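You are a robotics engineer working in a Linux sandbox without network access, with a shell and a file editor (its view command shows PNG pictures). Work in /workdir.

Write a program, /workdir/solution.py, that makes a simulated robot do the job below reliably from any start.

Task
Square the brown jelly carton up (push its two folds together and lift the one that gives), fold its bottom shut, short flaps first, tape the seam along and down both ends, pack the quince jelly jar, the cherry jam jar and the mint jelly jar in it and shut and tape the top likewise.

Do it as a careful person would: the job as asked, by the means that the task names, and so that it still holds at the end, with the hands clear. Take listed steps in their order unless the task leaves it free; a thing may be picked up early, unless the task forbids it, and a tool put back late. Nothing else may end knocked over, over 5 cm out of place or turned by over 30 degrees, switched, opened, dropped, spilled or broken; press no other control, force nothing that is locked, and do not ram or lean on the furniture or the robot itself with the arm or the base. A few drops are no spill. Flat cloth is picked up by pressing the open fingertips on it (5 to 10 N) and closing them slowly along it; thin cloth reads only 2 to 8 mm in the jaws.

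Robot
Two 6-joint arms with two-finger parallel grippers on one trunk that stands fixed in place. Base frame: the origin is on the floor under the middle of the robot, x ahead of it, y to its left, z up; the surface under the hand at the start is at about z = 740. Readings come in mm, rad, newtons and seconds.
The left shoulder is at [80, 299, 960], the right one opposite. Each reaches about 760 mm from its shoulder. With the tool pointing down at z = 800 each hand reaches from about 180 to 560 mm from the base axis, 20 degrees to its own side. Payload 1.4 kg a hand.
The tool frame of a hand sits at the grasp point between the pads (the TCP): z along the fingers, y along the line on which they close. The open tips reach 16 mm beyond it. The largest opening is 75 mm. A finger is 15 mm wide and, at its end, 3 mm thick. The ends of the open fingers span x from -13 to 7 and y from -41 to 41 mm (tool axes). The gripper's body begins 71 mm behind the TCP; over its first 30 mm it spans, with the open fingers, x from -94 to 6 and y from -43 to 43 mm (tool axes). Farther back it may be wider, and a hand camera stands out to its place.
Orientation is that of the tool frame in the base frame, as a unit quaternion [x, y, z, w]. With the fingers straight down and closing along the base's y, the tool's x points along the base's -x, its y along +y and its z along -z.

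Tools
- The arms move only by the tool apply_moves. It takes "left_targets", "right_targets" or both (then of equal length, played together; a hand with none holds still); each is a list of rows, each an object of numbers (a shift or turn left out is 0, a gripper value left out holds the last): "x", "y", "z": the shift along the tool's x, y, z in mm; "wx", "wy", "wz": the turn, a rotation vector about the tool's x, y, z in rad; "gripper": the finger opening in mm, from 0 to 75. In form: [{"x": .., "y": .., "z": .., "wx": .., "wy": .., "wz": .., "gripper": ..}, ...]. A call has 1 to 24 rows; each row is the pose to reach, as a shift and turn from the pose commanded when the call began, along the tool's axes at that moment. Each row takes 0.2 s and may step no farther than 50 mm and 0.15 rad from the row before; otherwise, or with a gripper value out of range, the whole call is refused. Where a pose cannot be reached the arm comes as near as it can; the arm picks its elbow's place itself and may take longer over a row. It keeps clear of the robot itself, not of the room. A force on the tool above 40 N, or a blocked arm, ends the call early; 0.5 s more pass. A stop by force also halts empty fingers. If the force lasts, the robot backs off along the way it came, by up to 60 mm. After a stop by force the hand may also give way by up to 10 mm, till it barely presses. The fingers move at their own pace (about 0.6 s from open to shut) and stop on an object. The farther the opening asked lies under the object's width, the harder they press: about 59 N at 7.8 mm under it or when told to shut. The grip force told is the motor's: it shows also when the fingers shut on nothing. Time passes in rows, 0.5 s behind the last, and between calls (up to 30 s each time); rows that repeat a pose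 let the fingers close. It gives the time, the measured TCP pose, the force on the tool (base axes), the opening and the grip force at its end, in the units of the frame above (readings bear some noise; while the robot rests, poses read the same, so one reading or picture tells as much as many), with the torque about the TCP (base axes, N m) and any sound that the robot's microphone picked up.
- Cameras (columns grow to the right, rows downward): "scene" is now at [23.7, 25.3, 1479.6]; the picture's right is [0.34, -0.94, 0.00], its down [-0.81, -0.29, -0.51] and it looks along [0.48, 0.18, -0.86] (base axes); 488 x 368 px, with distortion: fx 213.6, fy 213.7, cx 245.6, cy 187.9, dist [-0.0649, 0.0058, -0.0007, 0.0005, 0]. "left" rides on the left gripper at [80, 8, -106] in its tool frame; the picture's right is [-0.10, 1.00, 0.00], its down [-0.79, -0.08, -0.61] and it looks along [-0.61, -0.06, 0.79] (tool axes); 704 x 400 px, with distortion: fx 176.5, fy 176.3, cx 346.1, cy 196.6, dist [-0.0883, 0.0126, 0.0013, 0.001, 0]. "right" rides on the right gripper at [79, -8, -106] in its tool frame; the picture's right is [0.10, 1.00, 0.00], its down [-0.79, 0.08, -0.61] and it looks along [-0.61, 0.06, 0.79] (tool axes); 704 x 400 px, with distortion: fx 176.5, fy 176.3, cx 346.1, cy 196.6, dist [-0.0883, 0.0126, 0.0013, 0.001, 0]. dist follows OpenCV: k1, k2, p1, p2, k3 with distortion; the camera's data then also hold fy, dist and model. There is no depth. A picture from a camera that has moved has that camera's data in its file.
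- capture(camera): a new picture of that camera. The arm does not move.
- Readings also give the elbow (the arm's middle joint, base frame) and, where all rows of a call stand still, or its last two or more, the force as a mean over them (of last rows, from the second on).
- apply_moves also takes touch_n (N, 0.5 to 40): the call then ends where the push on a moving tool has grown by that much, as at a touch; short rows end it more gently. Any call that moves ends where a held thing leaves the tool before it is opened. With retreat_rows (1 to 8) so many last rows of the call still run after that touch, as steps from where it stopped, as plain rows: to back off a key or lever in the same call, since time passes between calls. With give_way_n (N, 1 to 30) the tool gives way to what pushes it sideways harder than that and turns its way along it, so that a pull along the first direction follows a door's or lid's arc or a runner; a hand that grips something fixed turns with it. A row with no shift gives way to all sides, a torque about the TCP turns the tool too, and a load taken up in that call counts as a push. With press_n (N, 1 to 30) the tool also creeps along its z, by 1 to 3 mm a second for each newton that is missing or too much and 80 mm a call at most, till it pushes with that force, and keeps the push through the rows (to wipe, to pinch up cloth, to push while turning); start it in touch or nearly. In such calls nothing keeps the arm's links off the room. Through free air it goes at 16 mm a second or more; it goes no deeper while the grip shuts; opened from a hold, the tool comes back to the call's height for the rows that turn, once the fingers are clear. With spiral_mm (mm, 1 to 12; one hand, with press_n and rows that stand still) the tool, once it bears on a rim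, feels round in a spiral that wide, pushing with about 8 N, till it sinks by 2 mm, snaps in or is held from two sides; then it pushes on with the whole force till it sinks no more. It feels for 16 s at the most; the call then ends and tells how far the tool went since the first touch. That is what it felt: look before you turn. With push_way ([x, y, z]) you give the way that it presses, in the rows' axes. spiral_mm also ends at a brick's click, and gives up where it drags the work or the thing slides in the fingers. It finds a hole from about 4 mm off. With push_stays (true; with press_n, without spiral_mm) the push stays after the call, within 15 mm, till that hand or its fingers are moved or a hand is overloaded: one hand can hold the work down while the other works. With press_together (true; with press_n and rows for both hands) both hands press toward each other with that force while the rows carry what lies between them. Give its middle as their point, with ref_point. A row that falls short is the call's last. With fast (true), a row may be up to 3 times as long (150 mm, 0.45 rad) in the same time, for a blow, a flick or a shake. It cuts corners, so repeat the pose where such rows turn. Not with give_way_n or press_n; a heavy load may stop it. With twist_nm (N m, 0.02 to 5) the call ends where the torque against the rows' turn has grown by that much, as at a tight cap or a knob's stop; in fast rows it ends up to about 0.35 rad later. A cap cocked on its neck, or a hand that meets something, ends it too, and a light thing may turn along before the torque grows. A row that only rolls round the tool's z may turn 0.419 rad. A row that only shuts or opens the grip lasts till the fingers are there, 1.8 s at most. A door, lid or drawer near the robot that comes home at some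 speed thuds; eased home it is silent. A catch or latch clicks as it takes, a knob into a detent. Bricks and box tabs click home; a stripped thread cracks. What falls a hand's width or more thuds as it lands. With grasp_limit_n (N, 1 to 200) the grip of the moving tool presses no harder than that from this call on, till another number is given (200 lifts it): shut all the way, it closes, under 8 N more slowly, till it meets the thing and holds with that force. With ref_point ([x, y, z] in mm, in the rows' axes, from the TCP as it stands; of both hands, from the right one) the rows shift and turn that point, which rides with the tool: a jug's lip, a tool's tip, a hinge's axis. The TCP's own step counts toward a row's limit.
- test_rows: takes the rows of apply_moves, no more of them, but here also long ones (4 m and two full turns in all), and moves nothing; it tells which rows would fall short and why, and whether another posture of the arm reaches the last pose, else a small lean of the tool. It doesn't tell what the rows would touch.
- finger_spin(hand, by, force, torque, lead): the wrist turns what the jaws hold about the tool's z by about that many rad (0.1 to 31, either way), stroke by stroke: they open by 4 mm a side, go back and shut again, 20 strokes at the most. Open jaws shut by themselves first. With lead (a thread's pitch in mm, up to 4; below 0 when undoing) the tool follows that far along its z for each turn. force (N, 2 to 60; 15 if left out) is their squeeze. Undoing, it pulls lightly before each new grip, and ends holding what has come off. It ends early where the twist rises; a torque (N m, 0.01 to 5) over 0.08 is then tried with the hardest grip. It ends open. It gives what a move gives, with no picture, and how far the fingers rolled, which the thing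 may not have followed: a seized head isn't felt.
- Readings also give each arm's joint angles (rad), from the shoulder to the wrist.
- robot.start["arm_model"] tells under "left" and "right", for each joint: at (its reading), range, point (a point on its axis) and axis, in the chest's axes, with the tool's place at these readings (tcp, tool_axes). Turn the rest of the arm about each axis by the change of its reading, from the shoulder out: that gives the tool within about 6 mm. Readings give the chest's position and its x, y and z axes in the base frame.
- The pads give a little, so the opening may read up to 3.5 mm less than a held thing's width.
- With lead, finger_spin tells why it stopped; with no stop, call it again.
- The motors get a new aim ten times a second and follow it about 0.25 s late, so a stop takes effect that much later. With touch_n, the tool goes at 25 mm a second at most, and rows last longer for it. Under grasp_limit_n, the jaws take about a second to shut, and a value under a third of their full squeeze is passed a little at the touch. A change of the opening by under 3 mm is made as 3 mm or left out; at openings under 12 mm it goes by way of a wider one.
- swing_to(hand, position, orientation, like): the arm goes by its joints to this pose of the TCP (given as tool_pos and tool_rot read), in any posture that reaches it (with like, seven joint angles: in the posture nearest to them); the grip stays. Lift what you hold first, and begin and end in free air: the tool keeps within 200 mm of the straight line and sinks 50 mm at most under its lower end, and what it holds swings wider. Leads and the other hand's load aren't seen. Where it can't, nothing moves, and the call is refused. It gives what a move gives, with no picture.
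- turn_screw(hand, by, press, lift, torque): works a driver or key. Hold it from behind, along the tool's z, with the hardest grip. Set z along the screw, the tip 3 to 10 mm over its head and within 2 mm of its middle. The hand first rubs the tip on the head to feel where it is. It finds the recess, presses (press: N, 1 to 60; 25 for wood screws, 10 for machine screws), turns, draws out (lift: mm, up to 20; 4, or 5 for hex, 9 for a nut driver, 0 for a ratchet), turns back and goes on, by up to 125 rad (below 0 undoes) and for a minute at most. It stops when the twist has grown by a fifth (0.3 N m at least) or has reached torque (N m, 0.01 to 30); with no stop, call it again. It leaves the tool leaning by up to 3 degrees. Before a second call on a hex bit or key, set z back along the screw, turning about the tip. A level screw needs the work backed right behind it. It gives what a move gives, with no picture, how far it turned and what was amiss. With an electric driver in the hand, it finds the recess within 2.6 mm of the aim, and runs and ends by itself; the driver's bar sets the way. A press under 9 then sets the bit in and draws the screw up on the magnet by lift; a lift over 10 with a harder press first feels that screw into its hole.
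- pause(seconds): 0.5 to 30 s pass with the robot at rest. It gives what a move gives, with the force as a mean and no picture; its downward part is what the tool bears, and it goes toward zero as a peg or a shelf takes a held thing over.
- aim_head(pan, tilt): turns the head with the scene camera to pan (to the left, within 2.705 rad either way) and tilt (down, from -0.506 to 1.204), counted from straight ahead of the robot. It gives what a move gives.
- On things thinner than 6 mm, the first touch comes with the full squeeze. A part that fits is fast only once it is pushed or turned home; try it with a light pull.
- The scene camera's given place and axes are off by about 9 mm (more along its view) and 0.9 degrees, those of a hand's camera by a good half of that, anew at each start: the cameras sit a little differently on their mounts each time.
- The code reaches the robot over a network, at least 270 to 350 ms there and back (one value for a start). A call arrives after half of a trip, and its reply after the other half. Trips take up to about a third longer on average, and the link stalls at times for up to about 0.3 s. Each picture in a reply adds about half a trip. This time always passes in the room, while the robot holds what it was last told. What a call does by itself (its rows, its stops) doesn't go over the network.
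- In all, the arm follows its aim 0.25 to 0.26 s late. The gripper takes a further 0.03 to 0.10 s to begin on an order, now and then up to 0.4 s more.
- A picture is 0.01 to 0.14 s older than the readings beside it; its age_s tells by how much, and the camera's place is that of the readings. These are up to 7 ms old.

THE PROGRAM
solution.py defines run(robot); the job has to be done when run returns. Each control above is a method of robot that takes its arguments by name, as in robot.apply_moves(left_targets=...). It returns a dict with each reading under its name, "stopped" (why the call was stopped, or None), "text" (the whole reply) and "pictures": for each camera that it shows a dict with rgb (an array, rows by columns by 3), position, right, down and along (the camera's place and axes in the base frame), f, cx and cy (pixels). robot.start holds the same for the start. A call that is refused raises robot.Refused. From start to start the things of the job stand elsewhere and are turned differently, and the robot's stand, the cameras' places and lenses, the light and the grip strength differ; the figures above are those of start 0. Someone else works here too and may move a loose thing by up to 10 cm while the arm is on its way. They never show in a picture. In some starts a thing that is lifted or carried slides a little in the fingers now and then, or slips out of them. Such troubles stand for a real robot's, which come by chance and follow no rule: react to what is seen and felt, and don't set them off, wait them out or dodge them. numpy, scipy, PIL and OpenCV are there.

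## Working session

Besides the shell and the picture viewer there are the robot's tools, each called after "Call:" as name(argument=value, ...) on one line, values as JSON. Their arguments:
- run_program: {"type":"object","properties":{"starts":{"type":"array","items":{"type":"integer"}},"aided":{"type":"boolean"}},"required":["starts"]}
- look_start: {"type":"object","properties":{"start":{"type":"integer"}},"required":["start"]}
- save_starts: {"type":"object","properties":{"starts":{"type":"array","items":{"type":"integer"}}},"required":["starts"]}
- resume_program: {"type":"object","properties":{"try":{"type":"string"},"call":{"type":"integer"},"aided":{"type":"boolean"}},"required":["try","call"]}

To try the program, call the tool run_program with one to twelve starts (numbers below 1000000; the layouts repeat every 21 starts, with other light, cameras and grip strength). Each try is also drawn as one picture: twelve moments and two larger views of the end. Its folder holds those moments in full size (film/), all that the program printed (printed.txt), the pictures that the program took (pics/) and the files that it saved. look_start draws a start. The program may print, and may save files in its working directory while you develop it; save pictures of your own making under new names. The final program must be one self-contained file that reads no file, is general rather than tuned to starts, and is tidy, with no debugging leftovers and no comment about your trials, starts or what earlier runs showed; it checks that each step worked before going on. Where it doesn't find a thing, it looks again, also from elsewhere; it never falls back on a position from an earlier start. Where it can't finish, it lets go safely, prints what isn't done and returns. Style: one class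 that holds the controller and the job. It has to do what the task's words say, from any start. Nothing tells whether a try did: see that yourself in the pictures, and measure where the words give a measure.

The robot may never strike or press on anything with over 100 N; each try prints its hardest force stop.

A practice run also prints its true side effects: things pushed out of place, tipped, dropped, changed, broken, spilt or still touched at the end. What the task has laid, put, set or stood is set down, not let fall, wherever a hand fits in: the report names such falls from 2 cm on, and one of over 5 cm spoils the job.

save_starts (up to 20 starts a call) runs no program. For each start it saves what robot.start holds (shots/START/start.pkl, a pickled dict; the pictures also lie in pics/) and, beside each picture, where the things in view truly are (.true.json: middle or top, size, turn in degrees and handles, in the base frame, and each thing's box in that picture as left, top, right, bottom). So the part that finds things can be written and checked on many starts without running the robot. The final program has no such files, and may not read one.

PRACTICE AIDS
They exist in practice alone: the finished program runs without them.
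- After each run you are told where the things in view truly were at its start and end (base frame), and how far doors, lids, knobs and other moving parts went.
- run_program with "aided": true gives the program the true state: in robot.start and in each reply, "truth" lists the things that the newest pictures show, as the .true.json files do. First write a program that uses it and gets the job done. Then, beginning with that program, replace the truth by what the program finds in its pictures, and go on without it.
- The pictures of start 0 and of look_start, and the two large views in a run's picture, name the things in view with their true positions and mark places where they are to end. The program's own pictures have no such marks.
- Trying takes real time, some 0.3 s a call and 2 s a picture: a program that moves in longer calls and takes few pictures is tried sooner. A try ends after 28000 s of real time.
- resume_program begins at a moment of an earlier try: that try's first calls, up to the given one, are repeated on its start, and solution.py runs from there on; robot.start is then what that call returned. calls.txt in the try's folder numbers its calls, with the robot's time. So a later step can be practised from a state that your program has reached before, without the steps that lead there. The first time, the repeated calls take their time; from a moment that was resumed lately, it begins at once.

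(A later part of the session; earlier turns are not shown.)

```bash
cd /workdir; cat src/e_steps.py | sed -n 1,380p
```

```text
    # ------------------------------------------------------------ jars

    def grasp(self, hand, at, slope, height, skip=None):
        """The best way to grip a jar standing there with the fingers leaning so, and the room that it leaves."""
        outward, turns = bearing(at - FOOT[hand]), np.arange(-100, 101, 20)
        ways = [Way(level(at, height), leaning(heading(outward + by), slope), 75) for by in turns]
        rooms = self.room(hand, [[way, backed(way, 35), *run_up(way)] for way in ways], skip)
        k = np.argmax(np.minimum(rooms, 22) - np.abs(turns) / 10)
        return ways[k], rooms[k]

    def packing_grasp(self, name, at):
        """The hand, the way and the room for gripping a jar by its lid, as the carton is narrow."""
        options = [(hand, *self.grasp(hand, at, -SLOTS[name][2], JAR_TOP - 4, name)) for hand in HANDS]
        return max(options, key=lambda option: option[2])

    def take_jar(self, hand, name, way):
        """Picks a jar up, after looking at it again from just short of the grip if the hand doesn't hide it."""
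        at, upright = self.jars[name], way.R[2, 2] < -0.95
        self.handled.add(name)
        self.travel(hand, run_up(way)[0])
        if upright:
            self.follow(hand, run_up(way)[1], step=15)
        for view in map(self.look, (hand, 'scene') if way.R[2, 2] < -0.8 else ('scene',)):
            near = [jar for jar in find_jars(view, at, 130) if ball_distance(self.things(name), jar.at) > 0]
            shifts = [jar.at - at for jar in near if norm(jar.at - at) < 25]
            if shifts and view.name == hand:
                at = at + (shifts[0] if way.R[2, 2] < -0.9 else (shifts[0] @ way.R[:, 1]) * way.R[:, 1])
            if shifts:
                break
        else:
            if upright or in_sight(view, at) or not self.tries and any(jar.score > 0.8 for jar in near):
                raise RuntimeError('the jar is not where it was')
        self.pick(hand, way._replace(p=level(at, way.p[2])), 35, 52, jar_balls(at), JAR_WEIGHT, at - 38 * UP)

    def put_jar(self, hand, name, way):
        del self.jars[name]
        try:
            self.put(hand, way)
        finally:
            self.jars[name] = level(way.p, JAR_TOP)
        self.park()

    def free_spots(self, name, costs):
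        """The cells of the map where a jar has room, the cheapest first."""
        taken = ball_distance(self.things(name), GRID + 30 * UP) < 62
        taken |= (panel_distance(self.panels(), GRID + 30 * UP) < 60) | (self.free < 50)
        costs = np.where(taken, np.inf, costs + 150 * self.hidden + 0.1 * norm(GRID - self.jars[name]))[::2, ::2]
        return GRID[::2, ::2].reshape(-1, 3)[np.argsort(costs, None)[:np.isfinite(costs).sum()]]

    def shift_jar(self, name, costs):
        """Carries a jar to the cheapest free cell of the map that a hand can take it to."""
        grips = [(hand, slope, TABLE + 45 + slope / 5) for slope in (0, 20, 35, 48, 58) for hand in HANDS]
        grips = [(grip, way) for grip in grips
                 for way, room in [self.grasp(grip[0], self.jars[name], *grip[1:], name)] if room > 8]
        for spot, ((hand, slope, height), way) in product(self.free_spots(name, costs), grips):
            if abs(norm((spot - FOOT[hand])[:2]) - 330 - 4.5 * slope) < 150 and SIDE[hand] * spot[1] > -200:
                end, room = self.grasp(hand, spot, slope, height, name)
                if room > 12 and (self.on_map(REACH, spot) > 470 or self.packing_grasp(name, spot)[2] > 20):
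                    self.take_jar(hand, name, way)
                    return self.put_jar(hand, name, end)
        raise RuntimeError('there is nowhere to put a jar')

    def right_jar(self, name, jar):
        """Stands a fallen jar up; if no hand can, first lays it down elsewhere with its lid toward the robot."""
        self.jars[name], across, plans = level(jar.at, JAR_TOP), cross(UP, jar.axis), []
        self.handled.add(name)
        self.park()
        grips = [Way(jar.at + 12 * jar.axis, frame(lean(-jar.axis, slope), way_round * across), 75)
                 for slope in range(-48, 57, 8) for way_round in (1, -1)]
        spots = self.free_spots(name, AWKWARD + 0.3 * norm(GRID - jar.at))[:200:25]
        for hand in HANDS:
            reached = [grip for grip in grips if self.room(hand, [[grip, *run_up(grip)]], name) > 0]
            for grip, spot, yaw, rise in product(reached, spots, range(0, 360, 30), (0, 90)):
                R = turn(UP, yaw - bearing(jar.axis)) @ turn(across, -rise)
                end = Way(level(spot, TABLE + 26 + rise / 10) + R @ (grip.p - jar.at), R @ grip.R, 75)
                cost = norm(spot - jar.at) / 20 + (0 if rise else 100 + abs(wrap(yaw - bearing(FOOT[hand] - spot))))
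                plans.append((hand, cost, [grip, end, *run_up(grip), *run_up(end)]))
        hand, (grip, end, *_) = self.best(plans, name)
        self.travel(hand, run_up(grip)[0])
        self.pick(hand, grip, 35, 52, np.c_[jar.at + vec([-14], [14]) * jar.axis, [34, 34]], JAR_WEIGHT, jar.at)
        self.put_jar(hand, name, end)

    def in_the_way(self, points):
        """How deep points lie in the space that hands and carton sweep."""
        x, y, _ = np.moveaxis(points - self.site, -1, 0)
        return np.maximum(np.minimum(155 - np.abs(x - 420), 470 - np.abs(y - 10)),
                          np.minimum(220 - np.abs(x - 420), 190 - np.abs(y)))

    def clear_jars(self):
        """Takes the jars out of the way of the work, the lying carton's way to its place included."""
        states = [self.carton]
        if self.stance == 'lying' and self.carton[WALL_ANGLE] < SQUARE:
            while self.carton[WALL_ANGLE] < AJAR and self.next_slide(states[-1]).any():
                states += list(states[-1] + np.linspace(0.25, 1, 4)[:, None] * self.next_slide(states[-1]))
            states.append(sheared(states[-1], 150))

        def depth(points):
            swept = np.min([panel_distance(carton_panels(self.stance, state), points + 30 * UP) for state in states], 0)
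            kept = ball_distance(self.gun_room, points + 45 * UP)
            return np.max([self.in_the_way(points), 55 - swept, 58 - kept], 0)

        for _ in range(3 * len(SLOTS)):
            names = [name for name, at in self.jars.items() if depth(level(at, TABLE)) > 0]
            if not names:
                return
            costs = np.interp(depth(GRID), [-45, -12, -8, 500], [0, 70, 1e4, 1.05e4]) + AWKWARD
            self.shift_jar(min(names, key=lambda name: self.on_map(REACH, self.jars[name])), costs)
        raise RuntimeError('the jars stay in the way')

    def pack(self, name):
        """Stands a jar in the carton; one that is far off is first brought nearer."""
        along, across, slope = SLOTS[name]
        self.park()
        self.locate()
        if self.tries and self.count_as_packed(name, map(self.look, ('scene', *HANDS))):
            return
        self.drag(345, 0, 180, 40)
        self.find_jars()
        for _ in range(3):
            hand, way, room = self.packing_grasp(name, self.jars[name])
            if room > 10:
                break
            self.shift_jar(name, AWKWARD + 1e3 * (panel_distance(self.panels(), GRID) < 130))
        else:
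            raise RuntimeError('a jar is out of reach')
        middle, d, i = self.carton_frame()

        def inside(place, z, slope, grip=None):
            return Way(level(middle + place * d + across * i, z), leaning(-d, -slope), grip)

        self.take_jar(hand, name, way)
        origin = self.jars.pop(name)
        try:
            self.travel(hand, inside(10, 1003, -18))
            self.confirm()
            first = min(along, 62) if not 0 < along < 60 else 15
            self.follow(hand, inside(15, 940, -5), inside(first, 900, slope), step=25)
            self.settle(hand)
            self.follow(hand, inside(first, 828, slope), inside(along, 828, slope), step=18)
            self.release(hand, inside(along, 814 if along > 0 else 811, slope, 61))
            self.follow(hand, inside(along, 880, slope), inside(10, 960, -12), inside(10, 1000, -18), step=30)
            if not self.count_as_packed(name, [self.look(hand)]) and not self.count_as_packed(name, self.views([middle])):
                raise RuntimeError('a jar does not stand in the carton')
        except RuntimeError:
            self.jars[name] = origin
            raise

    def place_in_carton(self, point):
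        """A point's place along and across the upright carton, or None if it lies outside."""
        middle, d, i = self.carton_frame()
        place = vec(d, i) @ (point - middle)
        return place if self.stance == 'upright' and (np.abs(place) < (HALF_LENGTH, HALF_WIDTH)).all() else None

    def count_as_packed(self, name, views):
        """Whether a view shows a jar in the carton besides those already packed."""
        for view in views:
            for jar in find_jars(view, self.carton, 130):
                place = self.place_in_carton(jar.at)
                if place is not None and all(norm(place - other) > 32 for other in self.packed.values()):
                    self.packed[name] = place
                    self.jars.pop(name, None)
                    return True
        return False

    # ------------------------------------------------------------ squaring up

    def next_slide(self, state):
        """The next change that takes the flat carton toward its place: first shifts, then turns."""
        miss = np.r_[self.site[:2] + (420, -22) - sheared(state, FLAT)[:2], wrap(-90 - state[2]), np.zeros(9)]
        if norm(miss[:2]) < 18 and abs(miss[2]) < 5:
            return 0 * miss
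        miss[2] = np.clip(miss[2], -70, 70) if norm(miss[:2]) < 70 else 0
        return miss

    def slide(self):
        """Slides the flat carton to its place under the fingertips: one hand shifts it, both hands turn it."""
        for _ in range(7):
            self.take_stock()
            change = self.next_slide(self.carton)
            if not change.any():
                return
            states = sheared(self.carton, FLAT) + np.linspace(0, 1, 7)[:, None] * change
            above = 45 + 150 * sin(self.carton[WALL_ANGLE])

            def stroke(place, R, opening, force):
                ways = [fingertip(level(state, TABLE + 9) + turn(UP, state[2]) @ place, R, opening, -force * UP)
                        for state in states]
                return [backed(ways[0], above), *ways, backed(ways[-1], above)]

            if change[2]:
                place = vec(135 * sin(states[3, 2]), 105 * cos(states[3, 2]), 0)
                choices = [[(hand, 2 * slope, stroke(SIDE[hand] * place, leaning(EX, slope), 0, 7)) for slope in (11, 22, 33)]
                           for hand in HANDS]
            else:
                choices = [[(hand, abs(place) / 20 + slope / 5, stroke(place * EX, leaning(heading(toward), slope), 75, 12))
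                            for hand, place, toward, slope in product(HANDS, (-100, 0, 100), range(0, 360, 30), (0, 15, 30))]]
            paths = {hand: ways[1:-1] for hand, ways in map(self.best, choices)}
            first = {hand: ways[0] for hand, ways in paths.items()}
            self.approach(raised(first, above))
            self.move(raised(first, 12), step=15)
            self.move(raised(first, 0), first, step=4)
            self.expect('lying', self.carton + change)
            self.move(*[{hand: dragging(*ways[k:k + 2]) for hand, ways in paths.items()} for k in range(6)], step=12)
            last = {hand: ways[-1] for hand, ways in paths.items()}
            self.move(last, raised(last, 0), raised(last, above))
        raise RuntimeError('the flat carton does not slide to its place')

    def best(self, plans, skip='carton'):
        """Of plans, each a hand, a cost and ways, the cheapest that leaves enough room; a new try asks for less."""
        rated = []
        for hand in {plan[0] for plan in plans}:
            own = [plan for plan in plans if plan[0] == hand]
            rooms = self.room(hand, [ways for _, _, ways in own], skip)
            rated += [(min(room, 40) - cost - 1e3 * (room < 0), hand, ways)
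                      for room, (_, cost, ways) in zip(rooms, own) if room > -4 - self.tries]
        if not rated:
            raise RuntimeError('no hand reaches there')
        return max(rated, key=lambda plan: plan[0])[1:]

    def approach(self, ways):
        """Brings the hands to their first ways, and looks whether the carton is still there."""
        for hand, way in ways.items():
            self.travel(hand, way)
        self.confirm()

    def lower_folds(self):
        """The edges of the wall that the carton lies on, the direction from left to right, and the side for the cameras."""
        u = heading(self.carton[2])
        middle = carton_middle('lying', sheared(self.carton, 0)) - 75 * u
        return middle - 110 * u, middle + 110 * u, u, cross(u, UP)

    def pop_open(self):
        """Pushes the two folds together, lifts the one that gives, and holds the walls square."""
        (left, right, u, camera), start = self.lower_folds(), self.carton[WALL_ANGLE]
        stop, right, rise = level(left - 8 * u, TABLE + TIP_CORNER), right - 6 * u, 0

        def folds(angle, push=0, radius=151, out=2.5, gap=0):
            tip = hinged(right, -u, angle - 90, radius + gap, out - 3.5)[0] + rise * UP
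            return {'left': fingertip(stop, edgewise(u, 50, camera), 0, push * u - 3 * UP),
                    'right': fingertip(tip, edgewise(-u, 50, camera), 0, -push * u)}

        # The right fingertip has to meet its fold within 2 mm in height, so it first feels for the table.
        touch = folds(start, gap=30)
        touch['right'] = touch['right']._replace(p=level(touch['right'].p, touch['left'].p[2]), force=-3 * UP)
        self.approach(raised(touch, 45))
        self.move(raised(touch, 10), raised(touch, 0), touch, touch, step=7)
        rise = self.felt('right')[2] - stop[2] + (self.tries + 1) % 3 - 1
        height = folds(start)['right'].p[2]
        self.move(folds(start, gap=30))
        for gap in (22, 15, *range(9, -25, -3)):
            self.move(folds(start, gap=gap))
            lag = self.felt('right', NONE) - level(self.goal['right'].p, height)
            if lag @ u > 5:
                break
            rise -= 0.6 * lag[2]
        stop, right = self.felt('left'), right + (gap + lag @ u) * u
        self.move(*[folds(start, push) for push in range(2, 6)], step=4)
        self.move(*[folds(*row) for row in POP if start < 8 or row[0] > start + 5 and row[1] < 10], step=15)
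        share, _, state = self.fit(self.look('scene'), 'lying', sheared(self.carton, 90))
        if share < 0.55 or state[WALL_ANGLE] < 70:
            self.move(*[folds(angle, 0, 145, 8) for angle in (65, 40, 20)], folds(10, gap=25), step=15)
            raise RuntimeError('the carton stays flat')
        self.guesses.append(('lying', sheared(state, 30)))
        self.expect('lying', state)

    def square_up(self):
        """Opens the carton and bends its walls well past square, a fold between the jaws, as they spring back."""
        def fork(angle, down=0, over=0, out=0):
            _, along, outward = hinged(right, -u, angle - 90, 0)
            tip = right + 150 * along + (3 / sin(angle / 2) - 12 / np.tan(np.radians(angle / 2)) + out) * unit(along + u)
            return fingertip(tip, edgewise(-u, min(62, 90 - angle / 2), camera), 24, -down * along - over * outward)

        def stop(back, up, slope=58):
            return fingertip(left - back * u + up * UP, edgewise(u, slope, camera))

        self.take_stock()
        if self.carton[WALL_ANGLE] > SQUARE:
            return
        popped = self.carton[WALL_ANGLE] < AJAR
        if popped:
            self.slide()
            self.pop_open()
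        (left, right, u, camera), start = self.lower_folds(), self.carton[WALL_ANGLE]
        if popped:
            self.move(*[{'left': stop(2, 0), 'right': fork(start, 3, 3, out)} for out in (12, 6, 0, 0)])
        else:
            self.approach({'left': stop(25, 35), 'right': fork(start, out=55)})
            self.move({'left': stop(14, 0), 'right': fork(start, out=20)}, {'left': stop(4, 0), 'right': fork(start)}, step=10)
        self.follow('right', *[fork(a, np.interp(a, [35, 70], [1, 4]), np.interp(a, [35, 80], [1, 3]))
                               for a in np.arange(106, start, -8)[::-1]])
        self.follow('left', stop(105, 25), stop(200, 70, 35))
        self.follow('right', *[fork(a, np.interp(a, [114, 140], [3.5, 2.5]), np.interp(a, [114, 140], [3.5, 6]))
                               for a in np.linspace(114, 142, 6)], step=15)
        self.wait(4 + 4 * self.tries)
        self.follow('right', *[fork(a, 2, (a - 90) / 20) for a in (130, 120, 110, 100, 90)], fork(88), fork(86, out=50))
        self.guesses += [('lying', sheared(self.carton, angle)) for angle in (60, 75)]
        self.expect('lying', sheared(self.carton, 86))
        self.park()
        self.locate()
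        if self.carton[WALL_ANGLE] < SQUARE:
            raise RuntimeError('the carton springs back')

    # ------------------------------------------------------------ turning and moving the carton

    def tip_over(self, inward, reach, grip, roll, start, top, end):
        """Takes the carton between the open hands and turns its top away from the robot by a quarter."""
        def hold(at, share=0, gap=0, force=8, line=-EY):
            angle = roll + 90 * share
            tilt = min(18, np.degrees(np.arcsin(min(1, 0.225 / abs(cos(angle))))))
            return clamp(at, line, reach + gap, angle, tilt + gap / 3, grip, force)

        self.approach(hold(start + 15 * UP, 0, 28, 0, inward))
        self.move(*[hold(start, 0, gap, force, inward) for gap, force in ((22, 0), (0, 0), (0, 8))], step=10)
        above = vec(start[0], end[1], top)
        self.move(hold(start + 10 * UP, line=inward), hold(above),
                  *[hold(above + share * (level(end, top) - above), share) for share in np.linspace(0, 1, 16)[1:]],
                  hold(end + 15 * UP, 1), step=15)
        self.move(hold(end - 2 * UP, 1), step=4)
        self.move(hold(end, 1, 0, 0), hold(end, 1, 8, 0), hold(end, 0.85, 26, 0), step=10)

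    def stand_up(self):
        """Stands the square carton on its top flaps, bottom up."""
        self.take_stock()
        if self.stance == 'lying':
            middle, d, _ = self.carton_frame()
            end = self.site + vec(390, 0, 866)
            self.tip_over(d, 114, 60, -55, middle, 905, end)
            self.expect('stilted', np.r_[end[:2], 90, 90, np.zeros(8)])
            self.park()
            self.locate()
        if self.stance != 'stilted':
            raise RuntimeError('the carton has not turned')

    def drag(self, x, y, yaw, tolerance=14):
        """Pinches a long flap's edge and draws the standing carton to a place."""
        def pinch(state, side, place, slope, way_round):
            inward, angle = -side * heading(state[2] + 90), state[9 - side]
            hinge = carton_middle(self.stance, state) + LONG_HINGE * UP - HALF_WIDTH * inward + place * heading(state[2])
            return Way(hinged(hinge, inward, angle, FLAP - 23, -3.5)[0],
                       turn(cross(UP, inward), angle) @ leaning(way_round * heading(state[2]), slope), 45)

        for _ in range(4):
            self.park()
            self.locate()
            change = np.r_[self.site[:2] + (x, y) - self.carton[:2], yaw - self.carton[2], np.zeros(9)]
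            if norm(change[:2]) < tolerance and abs(change[2]) < tolerance / 2.8:
                return
            plans = []
            for hand, *grip in product(HANDS, (1, -1), (-60, 0, 60), (-15, 0, 15, 30), (1, -1)):
                ways = [pinch(state, *grip) for state in self.carton + np.linspace(0, 1, 7)[:, None] * change]
                plans.append((hand, abs(grip[1]) / 20, [backed(ways[0], 0, 62), *ways, backed(ways[-1], 0, 62)]))
            hand, ways = self.best(plans)
            self.approach({hand: ways[0]})
            self.follow(hand, ways[1])
            self.follow(hand, *[ways[1]._replace(grip=0)] * 2, grasp_limit_n=30)
            self.expect(self.stance, self.carton + change)
            self.follow(hand, *[backed(way, 3)._replace(grip=0) for way in ways[1:-1]], ways[-2]._replace(grip=0),
                        step=18, swing=0.08)
            self.follow(hand, ways[-2], ways[-2], ways[-1], grasp_limit_n=200)
        raise RuntimeError('the carton does not follow to its place')

    def turn_upright(self):
        """Turns the carton in two quarter turns onto its taped bottom."""
        self.take_stock()
        if self.stance == 'stilted':
            if abs(self.carton[2] - 180) > 6:
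                middle = carton_middle(self.stance, self.carton)
                self.approach(clamp(middle + 20 * UP, -EY, 150, 0, 27, 75))
                self.move(*[clamp(middle, -EY, reach, 0, 27, 75, force)
                            for reach, force in ((132, 0), (82, 0), (82, 3), (82, 3), (82, 0), (110, 0))], step=10)
                self.expect('stilted', np.r_[self.carton[:2], 180, self.carton[3:]])
                self.locate()
            middle, _, i = self.carton_frame()
            end = self.site + vec(420, 0, 853)
            self.tip_over(i, 80, 40, -50, middle, 925, end)
            self.expect('on end', np.r_[end[:2], -90, 90, np.zeros(4), np.full(4, 90)])
            self.locate()
        if self.stance == 'on end':
            middle, d, i = self.carton_frame()
```

```bash
cd /workdir; cat src/e_steps.py | sed -n 380,720p
```

```text
            middle, d, i = self.carton_frame()
            end = self.site + vec(345, 0, 806)
            self.tip_over(d, 80, 40, -42, middle - 14 * i, 885, end)
            self.expect('upright', np.r_[end[:2], 180, 90, np.full(4, 90), np.zeros(4)])
            self.park()
            self.locate()
        if self.stance != 'upright':
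            raise RuntimeError('the carton has not turned')

    # ------------------------------------------------------------ flaps

    def read_flaps(self, flaps, least, most):
        view = self.look('scene')
        for flap in flaps:
            self.estimate[CARTON[8 + flap]] = flap_angle(view, self.stance, self.carton, flap, least, most)
        return self.carton[8:][list(flaps)]

    def fold_short_flaps(self):
        self.drag(395, 0, 90)
        middle, d, _ = self.carton_frame()

        def push(left, left_force, right, right_force, out=0):
            ways = {}
            for hand, angle, force in (('left', left, left_force), ('right', right, right_force)):
                inward = -SIDE[hand] * d
                tip, _, outward = hinged(middle + SHORT_HINGE * UP - HALF_LENGTH * inward, inward, angle, 55, out)
                slope = np.interp(angle, [0, 90, 98, 150], [60, 45, 35, 20])
                ways[hand] = fingertip(tip, leaning(inward, slope), 20, -force * outward)
            return ways

        start, crease = self.carton[[9, 11]], CREASE[self.stance]
        self.approach(push(start[0], 0, start[1], 0, 45))
        self.move(push(start[0], 0, start[1], 0, 15), *[push(*row) for row in FOLD + crease if row[0] >= start.min()])
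        self.wait(5 + 3 * self.tries)
        self.move(*[push(*row) for row in crease[::-1]], *[push(a, 0, a, 0) for a in (80, 60, 45)], push(45, 0, 45, 0, 40))
        self.estimate[CARTON[[9, 11]]] = 90 if self.stance == 'stilted' else 62, 90
        self.park()
        self.locate()
        if (self.read_flaps((1, 3), 0, 110) < (76 if self.stance == 'stilted' else 45, 76)).any():
            raise RuntimeError('a short flap springs back')

    def long_flap(self, hand):
        """A hand's work on the long flap on its side: its push is corrected by how far the fingertip lags."""
        middle, d, i = self.carton_frame()
        inward = SIDE[hand] * i
        hinge = middle + LONG_HINGE * UP - HALF_WIDTH * inward + (50 if self.packed else 35) * d
        return SimpleNamespace(hand=hand, hinge=hinge, inward=inward, toward=heading(-65 * SIDE[hand]), push=0, pull=0,
                               start=max(self.carton[9 + SIDE[hand]] - 8, 0))

    def on_flap(self, flap, angle, out=0, force=None):
        flap.tip, flap.along, flap.outward = hinged(flap.hinge, flap.inward, angle, 55, out)
        if force is None:
            force = NONE if out else flap.pull * flap.along - (7.7 * min(angle / 21, 1) + flap.push) * flap.outward
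        return fingertip(flap.tip, leaning(flap.toward, np.interp(angle, [0, 90], [70, 52])), 0, force)

    def fold_long(self, flaps, beside=lambda angle: {}):
        """Folds long flaps level; beside gives the way of a hand that meanwhile holds something down."""
        self.move({flap.hand: self.on_flap(flap, flap.start, 8) for flap in flaps})
        for angle in (0, 8, 16, 26, 38, 50, 62, 74, 85):
            ways = {flap.hand: self.on_flap(flap, max(angle, flap.start), 4 * (angle < flap.start)) for flap in flaps}
            self.move(ways | beside(angle))
            for flap in flaps:
                lag = flap.tip - self.felt(flap.hand)
                flap.push = np.clip(flap.push - 0.18 * lag @ flap.outward, -3, 5)
                flap.pull = np.clip(flap.pull + 0.18 * lag @ flap.along, -1.2, 1.2)
        self.move({flap.hand: self.on_flap(flap, 90, force=-9 * UP) for flap in flaps})

    def fold_in_turn(self, left, right):
        """Folds the long flaps one by one, as the near short flap has to be held down on the jars."""
        middle, d, i = self.carton_frame()

        def near(angle, force=0, out=0, sideways=0):
            tip, _, outward = hinged(middle + SHORT_HINGE * UP + HALF_LENGTH * d - 30 * i, -d, angle, 34, out)
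            return fingertip(tip, leaning(-d, np.interp(angle, [55, 90], [35, 15])), 0, sideways * i - force * outward)

        def brace(angle):
            return 4 * min(1, angle / 16) * cos(angle)

        def holding(angle):
            slope, force = (np.interp(angle, [50, 74], ends) for ends in ((33, 52), (20, 9)))
            return fingertip(tip, leaning(right.toward, slope), 0, -force * UP - brace(angle) * (angle < 55) * i)

        self.approach({'left': near(55, 0, 70), 'right': self.on_flap(right, 0, 50)})
        self.follow('left', near(55, 0, 10), near(62, 2), near(75, 6), near(90, 10), near(98, 20), step=12)
        self.fold_long([right], lambda angle: {'left': near(98, 20, 0, brace(angle))})
        tip, outside = self.felt('right'), self.on_flap(left, 0, 50)
        self.follow('left', near(98), near(90, 0, 115), backed(outside, 70), outside)
        self.follow('right', fingertip(tip, leaning(right.toward, 44), 0, -11 * UP), holding(0))
        self.fold_long([left], lambda angle: {'right': holding(angle)})

    def fold_long_flaps(self):
        """Folds both long flaps. The left hand then spreads its fingers over the two, and the right one is free."""
        left, right = map(self.long_flap, HANDS)
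        if self.packed and right.start < 15:
            self.fold_in_turn(left, right)
        else:
            self.approach({flap.hand: self.on_flap(flap, flap.start, 40) for flap in (left, right)})
            self.fold_long([left, right])
        tip = self.felt('left')

        def spread(opening, roll, force, shared=0, slope=50):
            R = turn(left.toward, roll) @ leaning(left.toward, slope)
            way = fingertip(tip - opening / 2 * R[:, 1], R, opening, -force * UP)
            return way._replace(point=TIP + opening / 2 * (1 - shared) * EY)

        self.follow('left', *[spread(opening, -15, 9) for opening in (0, 12, 24, 36, 48, 56, 56)], spread(56, -6, 9),
                    spread(56, 0, 9), spread(56, 0, 12, 0.7))
        at = self.felt('right')
        self.follow('right', *[fingertip(at - out * right.inward + up * UP, leaning(right.toward, 52))
                               for out, up in ((0, 0), (20, 25), (130, 100))])
        self.follow('left', spread(56, 0, 13, 1, 40), spread(56, 0, 18, 1, 28))
        self.estimate[CARTON[UPPER_FLAPS]] = 90
        if self.read_flaps((0, 2), 30, 100).min() < 62:
            raise RuntimeError('a long flap springs back')
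        self.estimate[CARTON[UPPER_FLAPS]] = 90

    # ------------------------------------------------------------ taping

    def carrying_room(self, start, end):
        return self.room('right', [ways for _, _, ways in gun_carries(start, end)], 'all').max()

    def fetch_gun(self):
        """Draws a gun that lies too far off for a square grip nearer, pinching the end of its handle askew."""
        for _ in range(3):
            self.find_gun()
            at, axes = self.gun
            if self.carrying_room(self.gun, self.gun) > 10:
                return
            end, plans = at + axes @ vec(-134, HANDLE[1], 5), []
            for slope, skew in product((45, 50, 55), range(-40, 41, 10)):
                grip = Way(end, leaning(turn(UP, skew) @ axes[:, 0], slope), 75)
                drawn = grip._replace(p=end - 110 * heading(bearing(end - FOOT['right'])))
                plans.append(('right', abs(skew) / 2, [grip, drawn, *run_up(grip), *run_up(drawn)]))
            grip, drawn = self.best(plans, 'gun')[1][:2]
            self.travel('right', run_up(grip)[0])
            self.close_on('right', grip, 15)
            self.follow('right', drawn._replace(grip=0), step=12)
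            self.follow('right', drawn, drawn, *run_up(drawn)[::-1], step=15, grasp_limit_n=200)
        raise RuntimeError('the tape gun does not come nearer')

    def choose_gun_stand(self):
        """Finds a pose for the gun, out of the way of the work, from which it can be taken with the grip for taping."""
        self.fetch_gun()
        spots = GRID[::2, ::2][((self.free > 55) & (norm((GRID - FOOT['right'])[..., :2]) < 600))[::2, ::2]]
        poses = [(level(spot, GUN_HEIGHT), turn(UP, yaw)) for spot in spots for yaw in range(0, 76, 15)]
        balls = np.array([gun_balls(*pose)[:, :3] for pose in poses])
        costs = np.maximum(self.in_the_way(balls).max(1), 0) + np.maximum(35 - self.on_map(self.table, balls), 0).mean(1)
        costs += 20 * self.on_map(self.hidden, balls).mean(1) + [0.1 * norm(at - self.gun[0]) for at, _ in poses]
        cheap = np.argsort(costs)[:1500]
        grips = [[on_gun(poses[k][0] + off * EX, poses[k][1], TAPING_GRIP) for off in (0, 18)] for k in cheap]
        rooms = self.room('right', [[grip, farther, *run_up(grip), *run_up(farther)] for grip, farther in grips], 'all')
        cheap = cheap[np.argsort(costs[cheap] - 2 * np.minimum(rooms, 22) + 1e3 * (rooms < 5))][:np.sum(rooms >= 5)]
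        home = self.home_pose()
        for k in cheap[:300]:
            if all(self.carrying_room(pose, poses[k]) > 10 for pose in (self.gun, home)):
                grip, carry = on_gun(*poses[k], TAPING_GRIP), self.best(gun_carries(self.gun, poses[k]), 'all')[1]
                joints = [self.solve('right', way.p, way.R)[0] for way in (grip, *run_up(grip), *carry)]
                hands = [np.column_stack(self.balls('right', q, grip.grip)) for q in joints]
                self.gun_stand, self.gun_room = poses[k], np.concatenate([gun_balls(*poses[k]), *hands])
                return
        raise RuntimeError('there is no place for the tape gun')

    def take_gun(self, grip):
        """Looks at the gun again from above the grip, and picks it up."""
        self.travel('right', run_up(on_gun(*self.gun, grip))[0])
        handle = self.gun[0] + self.gun[1] @ HANDLE
        for camera in ('right', 'scene'):
            gun = find_gun(self.look(camera), handle, 90)
            if gun and norm(gun[0] - self.gun[0]) < 25:
                break
        else:
            raise RuntimeError('the tape gun is not where it was')
        self.gun = at, axes = gun
        self.pick('right', on_gun(at, axes, grip), 200, 22, gun_balls(at, axes), GUN_WEIGHT, at + axes @ GUN_BALANCE)

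    def carry_gun(self, at, axes):
        for _ in range(3):
            self.find_gun()
            if norm(at - self.gun[0]) < 25 and angle_between(axes, self.gun[1]) < 0.2:
                return
            start, end = self.best(gun_carries(self.gun, (at, axes)), 'gun')[1][:2]
            self.take_gun(start._replace(p=(start.p - self.gun[0]) @ self.gun[1], R=self.gun[1].T @ start.R))
            self.put_gun(end, (at, axes))
        raise RuntimeError('the tape gun does not stay where it is laid')

    def home_pose(self, start=None):
        """Where the gun lay at first; a little nearer and turned, if the hand doesn't reach that far otherwise."""
        at, axes = self.gun_home
        poses = [(at - nearer * heading(bearing(at - FOOT['right'])), turn(UP, by) @ axes)
                 for nearer in (0, 15, 30) for by in (0, -10, 10, -19, 19)]
        return max(poses, key=lambda pose: min(self.carrying_room(start or pose, pose), 15))

    def return_gun(self):
        if self.gun_home:
            self.carry_gun(*self.home_pose(self.gun))

    def put_gun(self, way, pose):
        self.gun = None
        try:
            self.put('right', way)
        finally:
            self.gun = pose
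        self.park('right')

    def seal(self, x):
        """Shuts the long flaps and tapes them."""
        self.take_stock()
        self.carry_gun(*self.gun_stand)
        if self.tries:
            self.read_flaps((0, 2), 0, 90)
        self.drag(x, 6, 153, 14 if self.carton[8] < 20 else 18)
        try:
            self.fold_long_flaps()
            self.tape()
        except RuntimeError:
            self.estimate[CARTON[[8, 10]]] = np.minimum(self.carton[[8, 10]], 45)
            raise
        self.check_tape()

    def tape(self):
        """Takes the gun and tapes up the far end, along the seam and down the near end."""
        middle, d, i = self.carton_frame()
        top, drift = middle + 52 * UP, np.zeros(3)
        lever = (ROLLER - TAPING_GRIP.p) @ TAPING_GRIP.R

        def place(along, up):
            return top + along * d + up * UP + np.interp(along, [104, 116], [0, 5]) * i

        def roll(along, up, tilt, ahead=0, down=0):
            axes = rolling_axes(d, tilt)
            way = on_gun(place(along, up) + drift - axes @ ROLLER, axes, TAPING_GRIP)
            return way._replace(grip=None, force=ahead * d - down * UP, point=lever)

        def run(rows, steer=False):
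            for group in [[row] for row in rows] if steer else [rows]:
                self.follow('right', *[roll(*row) for row in group], step=5, swing=0.06)
                if steer:
                    lag = place(*group[0][:2]) - self.felt('right', lever)
                    drift[:] += 0.6 * np.clip(lag - (lag @ d) * d * bool(group[0][3]), -10, 10)

        def beside(up, force=NONE):
            return fingertip(top + (2.5 + up) * UP - 52 * i + 20 * d, leaning(heading(-105), 45), 0, force)

        self.take_gun(TAPING_GRIP)
        origin, self.gun = self.gun, None
        try:
            self.travel('right', roll(-176, -45, -2))
            # The tape catches only near the middle of the wall; it is then heard to come off the roll.
            for aside in (-1 - 1.4 * self.gun_shift()[2], -8, 16):
                top, self.heard = top + aside * i, ''
                self.follow('right', roll(-158, -LEG, -6), step=12)
                run(TO_WALL, True)
                run(FIRST_END)
                if 'rip' in self.heard:
                    break
                run([(-155, 15, 0)])
            else:
                raise RuntimeError('the tape does not catch')
            run(ONTO_TOP)
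            held = self.goal['left']
            self.follow('left', backed(held, 0), backed(held, 25), beside(25), beside(2), beside(0, -18 * UP), step=12)
            run(SEAM)
            run(OVER_EDGE, True)
            self.follow('left', beside(0, 3 * d - 19 * UP))
            self.heard = ''
            run(LAST_END)
            for tilt in (34, 28, 22):
                if tilt > 30 or 'snap' not in self.heard:
                    run([(125, -LEG, tilt, -5, 0)])
            run([(150, -LEG, 30), (170, 12 - LEG, 30)])
            self.follow('left', beside(0), beside(45))
            self.park('left')
        except RuntimeError:
            self.gun = origin
            raise
        self.put_gun(on_gun(*self.gun_stand, TAPING_GRIP), self.gun_stand)

    def gun_shift(self):
        """How the gun sits in the fingers; the roller is off by more than the hub, being farther from them."""
        view = self.look('right')
        p, R = true_chain('right', self.errors('right'), view.q, view.loads)[:2]
        axes = R @ TAPING_GRIP.R.T
        shift = hub_shift(view, p - axes @ TAPING_GRIP.p, axes)
        if norm(shift) > 9:
            raise RuntimeError('the tape gun has slid in the fingers')
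        return shift

    def check_tape(self):
        """Looks whether the tape lies along the seam and down both ends."""
        self.locate()
        middle, d, i = self.carton_frame()
        top = middle + 53 * UP
        shares = [taped(self.look('scene'), top, d, i, (-100, 100))]
        for hand in HANDS:
            edge = top + 113 * SIDE[hand] * d
            ways = (way for within in (55, 60, 70) for way in self.viewpoints(hand, edge - 25 * UP, 1, -SIDE[hand] * d, within))
            if way := next(ways, None):
                self.travel(hand, way)
                shares.append(taped(self.look(hand), edge, -UP, i, (10, 32)))
            self.park()
        if np.any(np.array(shares) < 0.7):
            raise RuntimeError('the tape does not hold')

    # ------------------------------------------------------------ the whole job

    def steps(self):
        return [('find the carton', self.find_flat_carton), ('calibrate', self.calibrate),
                ('find the jars and the tape gun', self.survey), ('find a place for the tape gun', self.choose_gun_stand),
                ('make room', self.slide), ('lay the tape gun ready', lambda: self.carry_gun(*self.gun_stand)),
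                ('calibrate there', self.calibrate),
                ('square the carton up', self.square_up), ('turn it bottom up', self.stand_up),
                ("fold the bottom's short flaps", self.fold_short_flaps), ('shut and tape the bottom', self.seal, 424),
                ('turn the carton upright', self.turn_upright),
                *[(f'pack the {name} jar', self.pack, name) for name in SLOTS],
                ("fold the top's short flaps", self.fold_short_flaps), ('shut and tape the top', self.seal, 444),
                ('put the tape gun back', self.return_gun),
                ('take the hands clear', self.park)]

    def attempt(self, step, *arguments):
        """Tries a step a few times, and tells what went wrong last if it never works."""
        for self.tries in range(TRIES):
            trouble = failure(step, *arguments)
            if not trouble or all(failure(self.withdraw) for _ in range(TRIES)):
                break
        return trouble

    def work(self):
        """Does the steps in their order; after one that fails for good, only those that tidy up."""
        undone, steps = [], self.steps()
        for words, *step in steps:
            if undone and (words, *step) not in steps[-2:]:
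                undone.append(words)
            elif trouble := self.attempt(*step):
                undone.append(f'{words} ({trouble})')
        if undone:
            print('Not done:', '; '.join(undone))


def run(robot):
    CartonPacker(robot).work()
```

```bash
cd /workdir; cat src/d_job.py | sed -n 1,330p
```

```text
# ---------------------------------------------------------------- the job

PARK = {hand: Way(vec(280, 430 * SIDE[hand], 1000), leaning(EX, 0)) for hand in HANDS}
STAND_CORNER = vec(160, 432, 870)
HEAD_POLE = vec(*[(0, 0, z, 50) for z in range(900, 1500, 60)])
LEVERS = vec(450, 400, 350, 250, 200, 150)      # mm / rad, to compare the lengths of moves
FRICTION = vec(0.4, 0.5, 0.5, 0.2, 0.07, 0.07)  # N m, of the joints
GRID = plan_view(vec(500, 0), 1000, 10, TABLE)[50:170]
REACH = np.min([norm((GRID - FOOT[hand])[..., :2]) for hand in HANDS], 0)
AWKWARD = np.maximum(np.abs(REACH - 325) - 45, 0)   # how far a place is from the ring that is best reached
FOOTPRINT = vec((420, 210, 0), (420, -240, 0), (255, 77, 0), (255, -77, 0))  # of the work, which has to be on the table
SEARCH = [vec(x, y, TABLE) for x, y in ((480, -560), (480, 560), (600, -200), (600, 200), (300, 0))]
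TAPING_GRIP = gun_grip(-50, 20, True)
# Each jar's place along and across the carton and the fingers' lean. One end stays free for its flap to dip into.
SLOTS = {'quince': (76, -23, 10), 'cherry': (46, 24, 4), 'mint': (-4, -18, 0)}
TRIES = 7
AJAR, SQUARE = 33, 78       # the walls' angle from which the jaws fit round a fold, and from which it counts as square
# The walls' angle, the push on the two folds, and the lifting fingertip's place up its wall and off it.
POP = [(6, 10), (6, 22), (8, 22), (10, 21), (15, 17), (22, 12), (32, 9), (45, 6, 148, 3), (55, 4, 145, 4), (70, 3, 140, 5),
       (80, 3, 139, 5), (90, 3, 138, 5)]
# Angle and push on the left and on the right short flap. They are bent well past level, as they spring back.
FOLD = [(a, push, a, push) for a, push in ((0, 0), (10, 2), (20, 4), (35, 5), (50, 5), (70, 5), (90, 5))]
CREASE = {'stilted': [(a, 3.5, a, 3.5) for a in (110, 125, 140, 150)],
          'upright': [(98, 6, 100, 5)] + [(98, 12, a, 5) for a in (105, 120, 135, 148)]}
LEG = 47    # how far the tape goes down the ends
# The roller's place along the seam and above the carton, the gun's tilt, and its push along the seam and down.
TO_WALL = [(-150, -LEG, -8, 0, 0), (-140, -LEG, -8, 0, 0), (-132, -LEG, -8, 0, 0)]
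FIRST_END = [(-125, -LEG, -8, 1, 0), (-125, -LEG, -8, 5, 0), (-125, -8, -8, 5, 0), (-125, -6, -8, 0, 0), (-128, 19, -6, 0, 0)]
ONTO_TOP = [(-102, 19, 0, 0, 0), (-102, 13, 0, 0, 1), (-102, 13, 0, 0, 5), (-48, 13, 5, 0, 5)]
SEAM = [(-20, 13, 12, 0, 5), (10, 13, 22, 0, 5), (50, 13, 35, 0, 5), (85, 13, 46, 0, 5), (106, 13, 52, 0, 5),
        (107, 13, 52, 0, 0), (110, 17, 54, 0, 0)]
OVER_EDGE = [(133, 15, 54, 0, 0), (133, -14, 54, 0, 0), (125, -14, 54, -1, 0)]
LAST_END = [(125, -14, 54, -5, 0), (125, -LEG, 54, -5, 0), (125, -LEG, 46, -5, 0), (125, -LEG, 40, -5, 0)]


def failure(action, *arguments, **options):
    """Does something, and gives the error if it goes wrong."""
    try:
        action(*arguments, **options)
    except Exception as error:
        return error
    return None


class CartonPacker:
    """Controls the arms and does the job. A step that goes wrong raises RuntimeError and is begun again."""

    def __init__(self, robot):
        self.robot, self.reading = robot, robot.start
        self.random = np.random.default_rng(0)
        self.estimate, self.covariance = np.zeros(len(SPREAD)), np.diag(SPREAD ** 2)
        views = {name: make_view(picture) for name, picture in robot.start['pictures'].items()}
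        self.casts = {name: colour_cast(view) for name, view in views.items()}
        self.mounts = {'scene': (NONE, np.eye(3))}
        for hand in HANDS:
            p, R = chain(hand, self.joints(hand))[:2]
            self.mounts[hand] = (views[hand].eye - p) @ R, R.T @ views[hand].axes
        self.held = dict.fromkeys(HANDS)
        self.command, self.goal, self.bias, self.in_step = {}, {}, {}, {}
        self.rest()
        self.stance, self.guesses, self.pictures = 'lying', [], {}
        self.floor = JAR_TOP + 15
        self.table = np.zeros(GRID.shape[:2])
        self.site = self.free = self.hidden = self.gun = self.gun_home = self.gun_stand = self.gun_room = None
        self.jars, self.handled, self.packed, self.tries, self.heard = {}, set(), {}, 0, ''

    # ------------------------------------------------------------ moving

    def joints(self, hand):
        return np.delete(self.reading[hand + '_joint angles'], 2).astype(float)

    def opening(self, hand):
        return self.reading[hand + '_grip_width']

    def errors(self, hand):
        return self.estimate[PARTS[hand]]

    def loads(self, hand):
        return self.held[hand].loads if self.held[hand] else []

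    def balls(self, hand, q, opening):
        held = self.held[hand].balls if self.held[hand] else ()
        return arm_balls(true_chain(hand, self.errors(hand), q, self.loads(hand)), opening, held)

    def solve(self, hand, p, R, forces=()):
        return true_solve(hand, self.errors(hand), p, R, [*self.loads(hand), *forces])

    def rest(self, hands=HANDS):
        """Takes the measured poses for the commanded ones, as the robot does when it stops."""
        for hand in hands:
            self.command[hand], self.bias[hand], self.in_step[hand] = self.joints(hand), np.zeros(6), False
            self.goal[hand] = Way(*true_chain(hand, self.errors(hand), self.joints(hand), self.loads(hand))[:2])

    def aim(self, hand, q, forces=()):
        """The command under which the soft joints come to these angles."""
        lag = torques(hand, q, [*self.loads(hand), *forces]) / STIFFNESS
        return np.clip(q - lag + self.bias[hand], LOWER + 0.01, UPPER - 0.01)

    def play(self, tracks, **options):
        """Runs through each hand's list of joint commands and openings."""
        rows, last = {hand: [] for hand in tracks}, dict(self.command)
        for points in zip(*tracks.values()):
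            count = max(row_count(hand, last[hand], q) for hand, (q, _) in zip(tracks, points))
            for hand, (q, grip) in zip(tracks, points):
                rows[hand] += [(angles, grip) for angles in np.linspace(last[hand], q, count + 1)[1:]]
                last[hand] = q
        for first in range(0, max(map(len, rows.values())), 20):
            targets = {}
            for hand in rows:
                p0, R0 = chain(hand, self.command[hand])[:2]
                targets[hand + '_targets'] = listed = []
                for self.command[hand], grip in rows[hand][first:first + 20]:
                    p, R = chain(hand, self.command[hand])[:2]
                    row = dict(zip(('x', 'y', 'z', 'wx', 'wy', 'wz'), np.r_[(p - p0) @ R0, rotvec(R0.T @ R)].tolist()))
                    listed.append(row if grip is None else dict(row, gripper=float(grip)))
            self.reading, self.pictures = self.robot.apply_moves(**targets, **options), {}
            self.heard += self.reading.get('heard') or ''
            if self.reading['stopped'] or 'out of reach' in self.reading['text']:
                self.rest(HANDS if self.reading['stopped'] else rows)
                raise RuntimeError(self.reading['stopped'] or 'a pose was out of reach')

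    def move(self, *stages, step=36, swing=0.12, **options):
        """Moves in straight lines through stages, each of which gives a way for the same hands."""
        tracks, last = {hand: [] for hand in stages[0]}, self.goal
        for stage in stages:
            count = max(max(norm(way.p - last[hand].p) / step, angle_between(way.R, last[hand].R) / swing,
                            (norm(way.force) - norm(last[hand].force)) / 2.5, 1) for hand, way in stage.items())
            for share, hand in product(np.linspace(0, 1, int(np.ceil(count)) + 1)[1:], stage):
                p, R, forces = between(last[hand], stage[hand], share)
                q, margin = self.solve(hand, p, R, forces)
                if margin < -0.1:
                    raise RuntimeError('a pose is out of reach')
                tracks[hand].append((self.aim(hand, q, forces), stage[hand].grip))
            last = stage
        self.goal.update(last)
        self.play(tracks, **options)

    def follow(self, hand, *ways, **options):
        self.move(*[{hand: way} for way in ways], **options)

    def wait(self, seconds):
        self.reading = self.robot.pause(seconds=seconds)

    def settle(self, hand):
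        """Takes out most of the lag that friction has left."""
        self.bias[hand] += 0.7 * (self.solve(hand, *self.goal[hand][:2])[0] - self.joints(hand))
        self.follow(hand, self.goal[hand])

    def felt(self, hand, point=TIP):
        """Where a point of the hand is, given the force on it that the joints' lag shows."""
        q, loads = self.joints(hand), self.loads(hand)
        torque = STIFFNESS * (q - self.command[hand]) - torques(hand, q, loads)
        slopes = np.array([torques(hand, q, [(point, axis)]) / FRICTION for axis in np.eye(3)])
        force = np.linalg.lstsq(slopes.T, torque / FRICTION, rcond=None)[0]
        p, R = true_chain(hand, self.errors(hand), q, [*loads, (point, force)])[:2]
        return p + R @ point

    # ------------------------------------------------------------ finding a free path

    def things(self, *skip):
        """Balls that cover the loose things on the table."""
        balls = {name: jar_balls(at, 44) for name, at in self.jars.items()} | ({'gun': gun_balls(*self.gun)} if self.gun else {})
        return np.concatenate([HEAD_POLE] + [balls[name] for name in balls if not {name, 'all'} & set(skip)])

    def clearance(self, hand, q, opening, skip=None):
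        """The least distance from the arm at these joint angles to anything else."""
        centres, radii = self.balls(hand, q, opening)
        other = np.column_stack(self.balls(OTHER[hand], self.joints(OTHER[hand]), self.opening(OTHER[hand])))
        x, y, z = np.moveaxis(centres, -1, 0)
        gaps = [z - self.floor, ball_distance(self.things(skip), centres), ball_distance(other, centres) - 10]
        if skip not in ('carton', 'all'):
            gaps.append(panel_distance(self.panels(), centres))
        # There may be walls beside the table.
        over = [self.on_map(self.table, at) for at in (centres, centres + np.maximum(400 - x, 0)[..., None] * EX)]
        gaps.append(np.max([560 - np.abs(y), *over], 0))
        gaps = np.min(gaps, 0) - radii
        base = norm(np.maximum(np.stack([x, np.abs(y), z], -1) - STAND_CORNER, 0)) - radii
        own = norm(centres[..., :-8, None, :] - centres[..., None, -3:, :]) - radii[:-8, None] - radii[-3:]
        return np.min([gaps.min(-1), base[..., :-4].min(-1), own.min((-1, -2))], 0)

    def room(self, hand, options, skip=None):
        """For each list of ways, how far it keeps from things and, at 100 mm a rad, from the joints' limits."""
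        q, margin = self.solve(hand, *(np.array([[way[k] for way in ways] for ways in options]) for k in (0, 1)))
        room = 100 * margin.min(1)
        if (near := room > -10).any():
            room[near] = np.minimum(room[near], 2 * self.clearance(hand, q[near], options[0][0].grip, skip).min(1) + 10)
        return room

    def route(self, hand, start, end, opening):
        """Joint angles to pass through from start to end: the shortest free path among nodes scattered near both."""
        ends = np.array([start, end])
        p, R = chain(hand, ends)[:2]
        near = np.minimum(self.clearance(hand, ends, opening), 15) - 3
        nodes = [ends, [solve(hand, *PARK[hand][:2])[0]]]
        for up, back, out in product((0, 60, 130), (0, 70), (0, 120)):
            nodes.append(solve(hand, p + up * UP - back * R[..., 2] + out * SIDE[hand] * EY, R)[0])
        nodes = np.concatenate(nodes)
        swung = np.c_[nodes[np.arange(len(nodes)) % 2 ^ 1, 0], nodes[:, 1:]]
        nodes = np.r_[nodes, swung, np.tile(nodes, (4, 1)) + self.random.normal(0, 0.25, (4 * len(nodes), 6))]

        def free(q):
            away = norm(((q[:, None] - ends) * LEVERS))
            return self.clearance(hand, q, opening) > np.minimum((near + 0.1 * away).min(1), 15)

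        usable = free(nodes) & (nodes > LOWER + 0.05).all(1) & (nodes < UPPER - 0.05).all(1) & (nodes[:, 2] > 0.45)
        nodes = np.r_[ends, nodes[2:][usable[2:]]]
        lengths, checked = norm((nodes[:, None] - nodes) * LEVERS) + 60, set()
        for _ in range(1500):
            before, path = dijkstra(lengths, indices=0, return_predecessors=True)[1], [1]
            while path[0] > 0:
                path.insert(0, before[path[0]])
            if path[0] < 0:
                break
            for a, b in set(zip(path, path[1:])) - checked:
                if not free(np.linspace(nodes[a], nodes[b], int(lengths[a, b] / 20))).all():
                    lengths[a, b] = lengths[b, a] = np.inf
                    break
                checked.add((a, b))
            else:
                return nodes[path[1:]]
        raise RuntimeError('there is no free path')

    def travel(self, hand, way):
        """Goes through free air to a way."""
        start = self.solve(hand, *self.goal[hand][:2])[0]
        end, margin = self.solve(hand, way.p, way.R)
        if margin < -0.1:
            raise RuntimeError('a pose is out of reach')
        nodes = self.route(hand, start, end, max(self.opening(hand), way.grip or 0))
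        self.goal[hand], self.bias[hand] = way, np.zeros(6)
        self.play({hand: [(self.aim(hand, q), way.grip) for q in nodes]})

    def renew(self, hand):
        """Gives the robot the commanded pose anew, if a stop has left it uncertain."""
        if not self.in_step[hand]:
            p, R = chain(hand, self.command[hand])[:2]
            self.reading = self.robot.swing_to(hand=hand, position=p.tolist(), like=list(self.reading[hand + '_joint angles']),
                                               orientation=Rotation.from_matrix(R).as_quat().tolist())
            self.in_step[hand] = True

    def park(self, *hands):
        for hand in hands or HANDS:
            if norm(self.goal[hand].p - PARK[hand].p) > 1:
                self.travel(hand, PARK[hand])
            self.renew(hand)

    # ------------------------------------------------------------ holding things

    def close_on(self, hand, way, squeeze):
        self.follow(hand, run_up(way)[1], step=15)
        self.settle(hand)
        self.follow(hand, way, step=11)
        if norm(self.felt(hand, NONE) - way.p) > 18:
            raise RuntimeError('something blocks the fingers')
        self.follow(hand, *[way._replace(grip=0)] * 2, grasp_limit_n=squeeze)

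    def pick(self, hand, way, squeeze, width, balls, weight, balance):
        """Goes to a grip, closes on a thing of the given width and lifts it."""
        self.close_on(hand, way, squeeze)
        if abs(self.opening(hand) - width) > 5:
            raise RuntimeError('the grip missed')
        self.held[hand] = SimpleNamespace(origin=way, balls=np.c_[(balls[:, :3] - way.p) @ way.R, balls[:, 3]],
                                          loads=[((balance - way.p) @ way.R, -weight * UP)])
        self.follow(hand, backed(way._replace(grip=None), 35), step=15)
        if self.reading[hand + '_finger_force'] < 10:
            raise RuntimeError('the grip gives way')

    def release(self, hand, way):
        """Lets the held thing down the last bit of the way and opens."""
        self.follow(hand, backed(way._replace(grip=None), 14), step=15)
        self.held[hand].loads = []
        self.follow(hand, way._replace(grip=None), step=6)
        self.follow(hand, way, way, grasp_limit_n=200)
        self.held[hand] = None

    def put(self, hand, way):
        self.travel(hand, backed(way._replace(grip=None), 35))
        self.release(hand, way)
        self.follow(hand, run_up(way)[0])

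    def withdraw(self):
        """Puts back what is held, and takes the hands off whatever they touch."""
        self.wait(1)
        for hand in HANDS:
            if self.opening(hand) < 10:
                self.held[hand] = None
        failure(self.move, raised(self.goal, 0))
        for hand in sorted(HANDS, key=lambda hand: self.held[hand] is not None):
            if self.held[hand]:
                failure(self.renew, hand)
                self.put(hand, self.held[hand].origin)
            elif self.clearance(hand, self.joints(hand), self.opening(hand)) < 25:
                way = self.goal[hand]._replace(grip=min(75, self.opening(hand) + 15))
                away = [way for way in (backed(way, 10, 50), backed(way, 80, 50)) if self.solve(hand, *way[:2])[1] > -0.1]
                failure(self.follow, hand, way, *away, step=20, grasp_limit_n=200)
            if self.held[OTHER[hand]]:
                self.park(hand)
        self.park()

    # ------------------------------------------------------------ looking

    def look(self, name):
        """A camera's view; a new picture is taken if the robot has moved since the last."""
        if name not in self.pictures:
            if name != 'scene':
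                self.wait(0.5)
            self.pictures[name] = view = make_view(self.robot.capture(camera=name)['pictures'][name], self.casts[name])
            view.name, view.told = name, (view.eye, view.axes)
            view.arms = {hand: (self.joints(hand), self.opening(hand)) for hand in HANDS}
            if name != 'scene':
                view.q, view.loads = self.joints(name), self.loads(name)
        return self.placed(self.pictures[name])

    def placed(self, view):
        """The view with its camera, and the parts of the robot that may be in its way, as now calibrated."""
        view.mount = self.mounts[view.name]
        place_camera(view, self.estimate)
        balls = np.concatenate([np.column_stack(self.balls(hand, *view.arms[hand]))[:8 if hand == view.name else None]
                                for hand in HANDS])
        view.balls = balls[:, :3], balls[:, 3]
        return view

    def viewpoints(self, hand, target, count, direction=None, within=42):
        """Well spread ways from which the hand's camera sees the target, in an order that keeps the moves short."""
        q = self.random.uniform((-0.9, -0.3, 0.7, -1.35, 0.3, -1.85), (1.3, 1.1, 2.4, 1.35, 2.8, 1.85), (80000, 6))
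        p, R = true_chain(hand, self.errors(hand), q)[:2]
        eye = p + R @ self.mounts[hand][0]
        rays = unit(target - eye)
```

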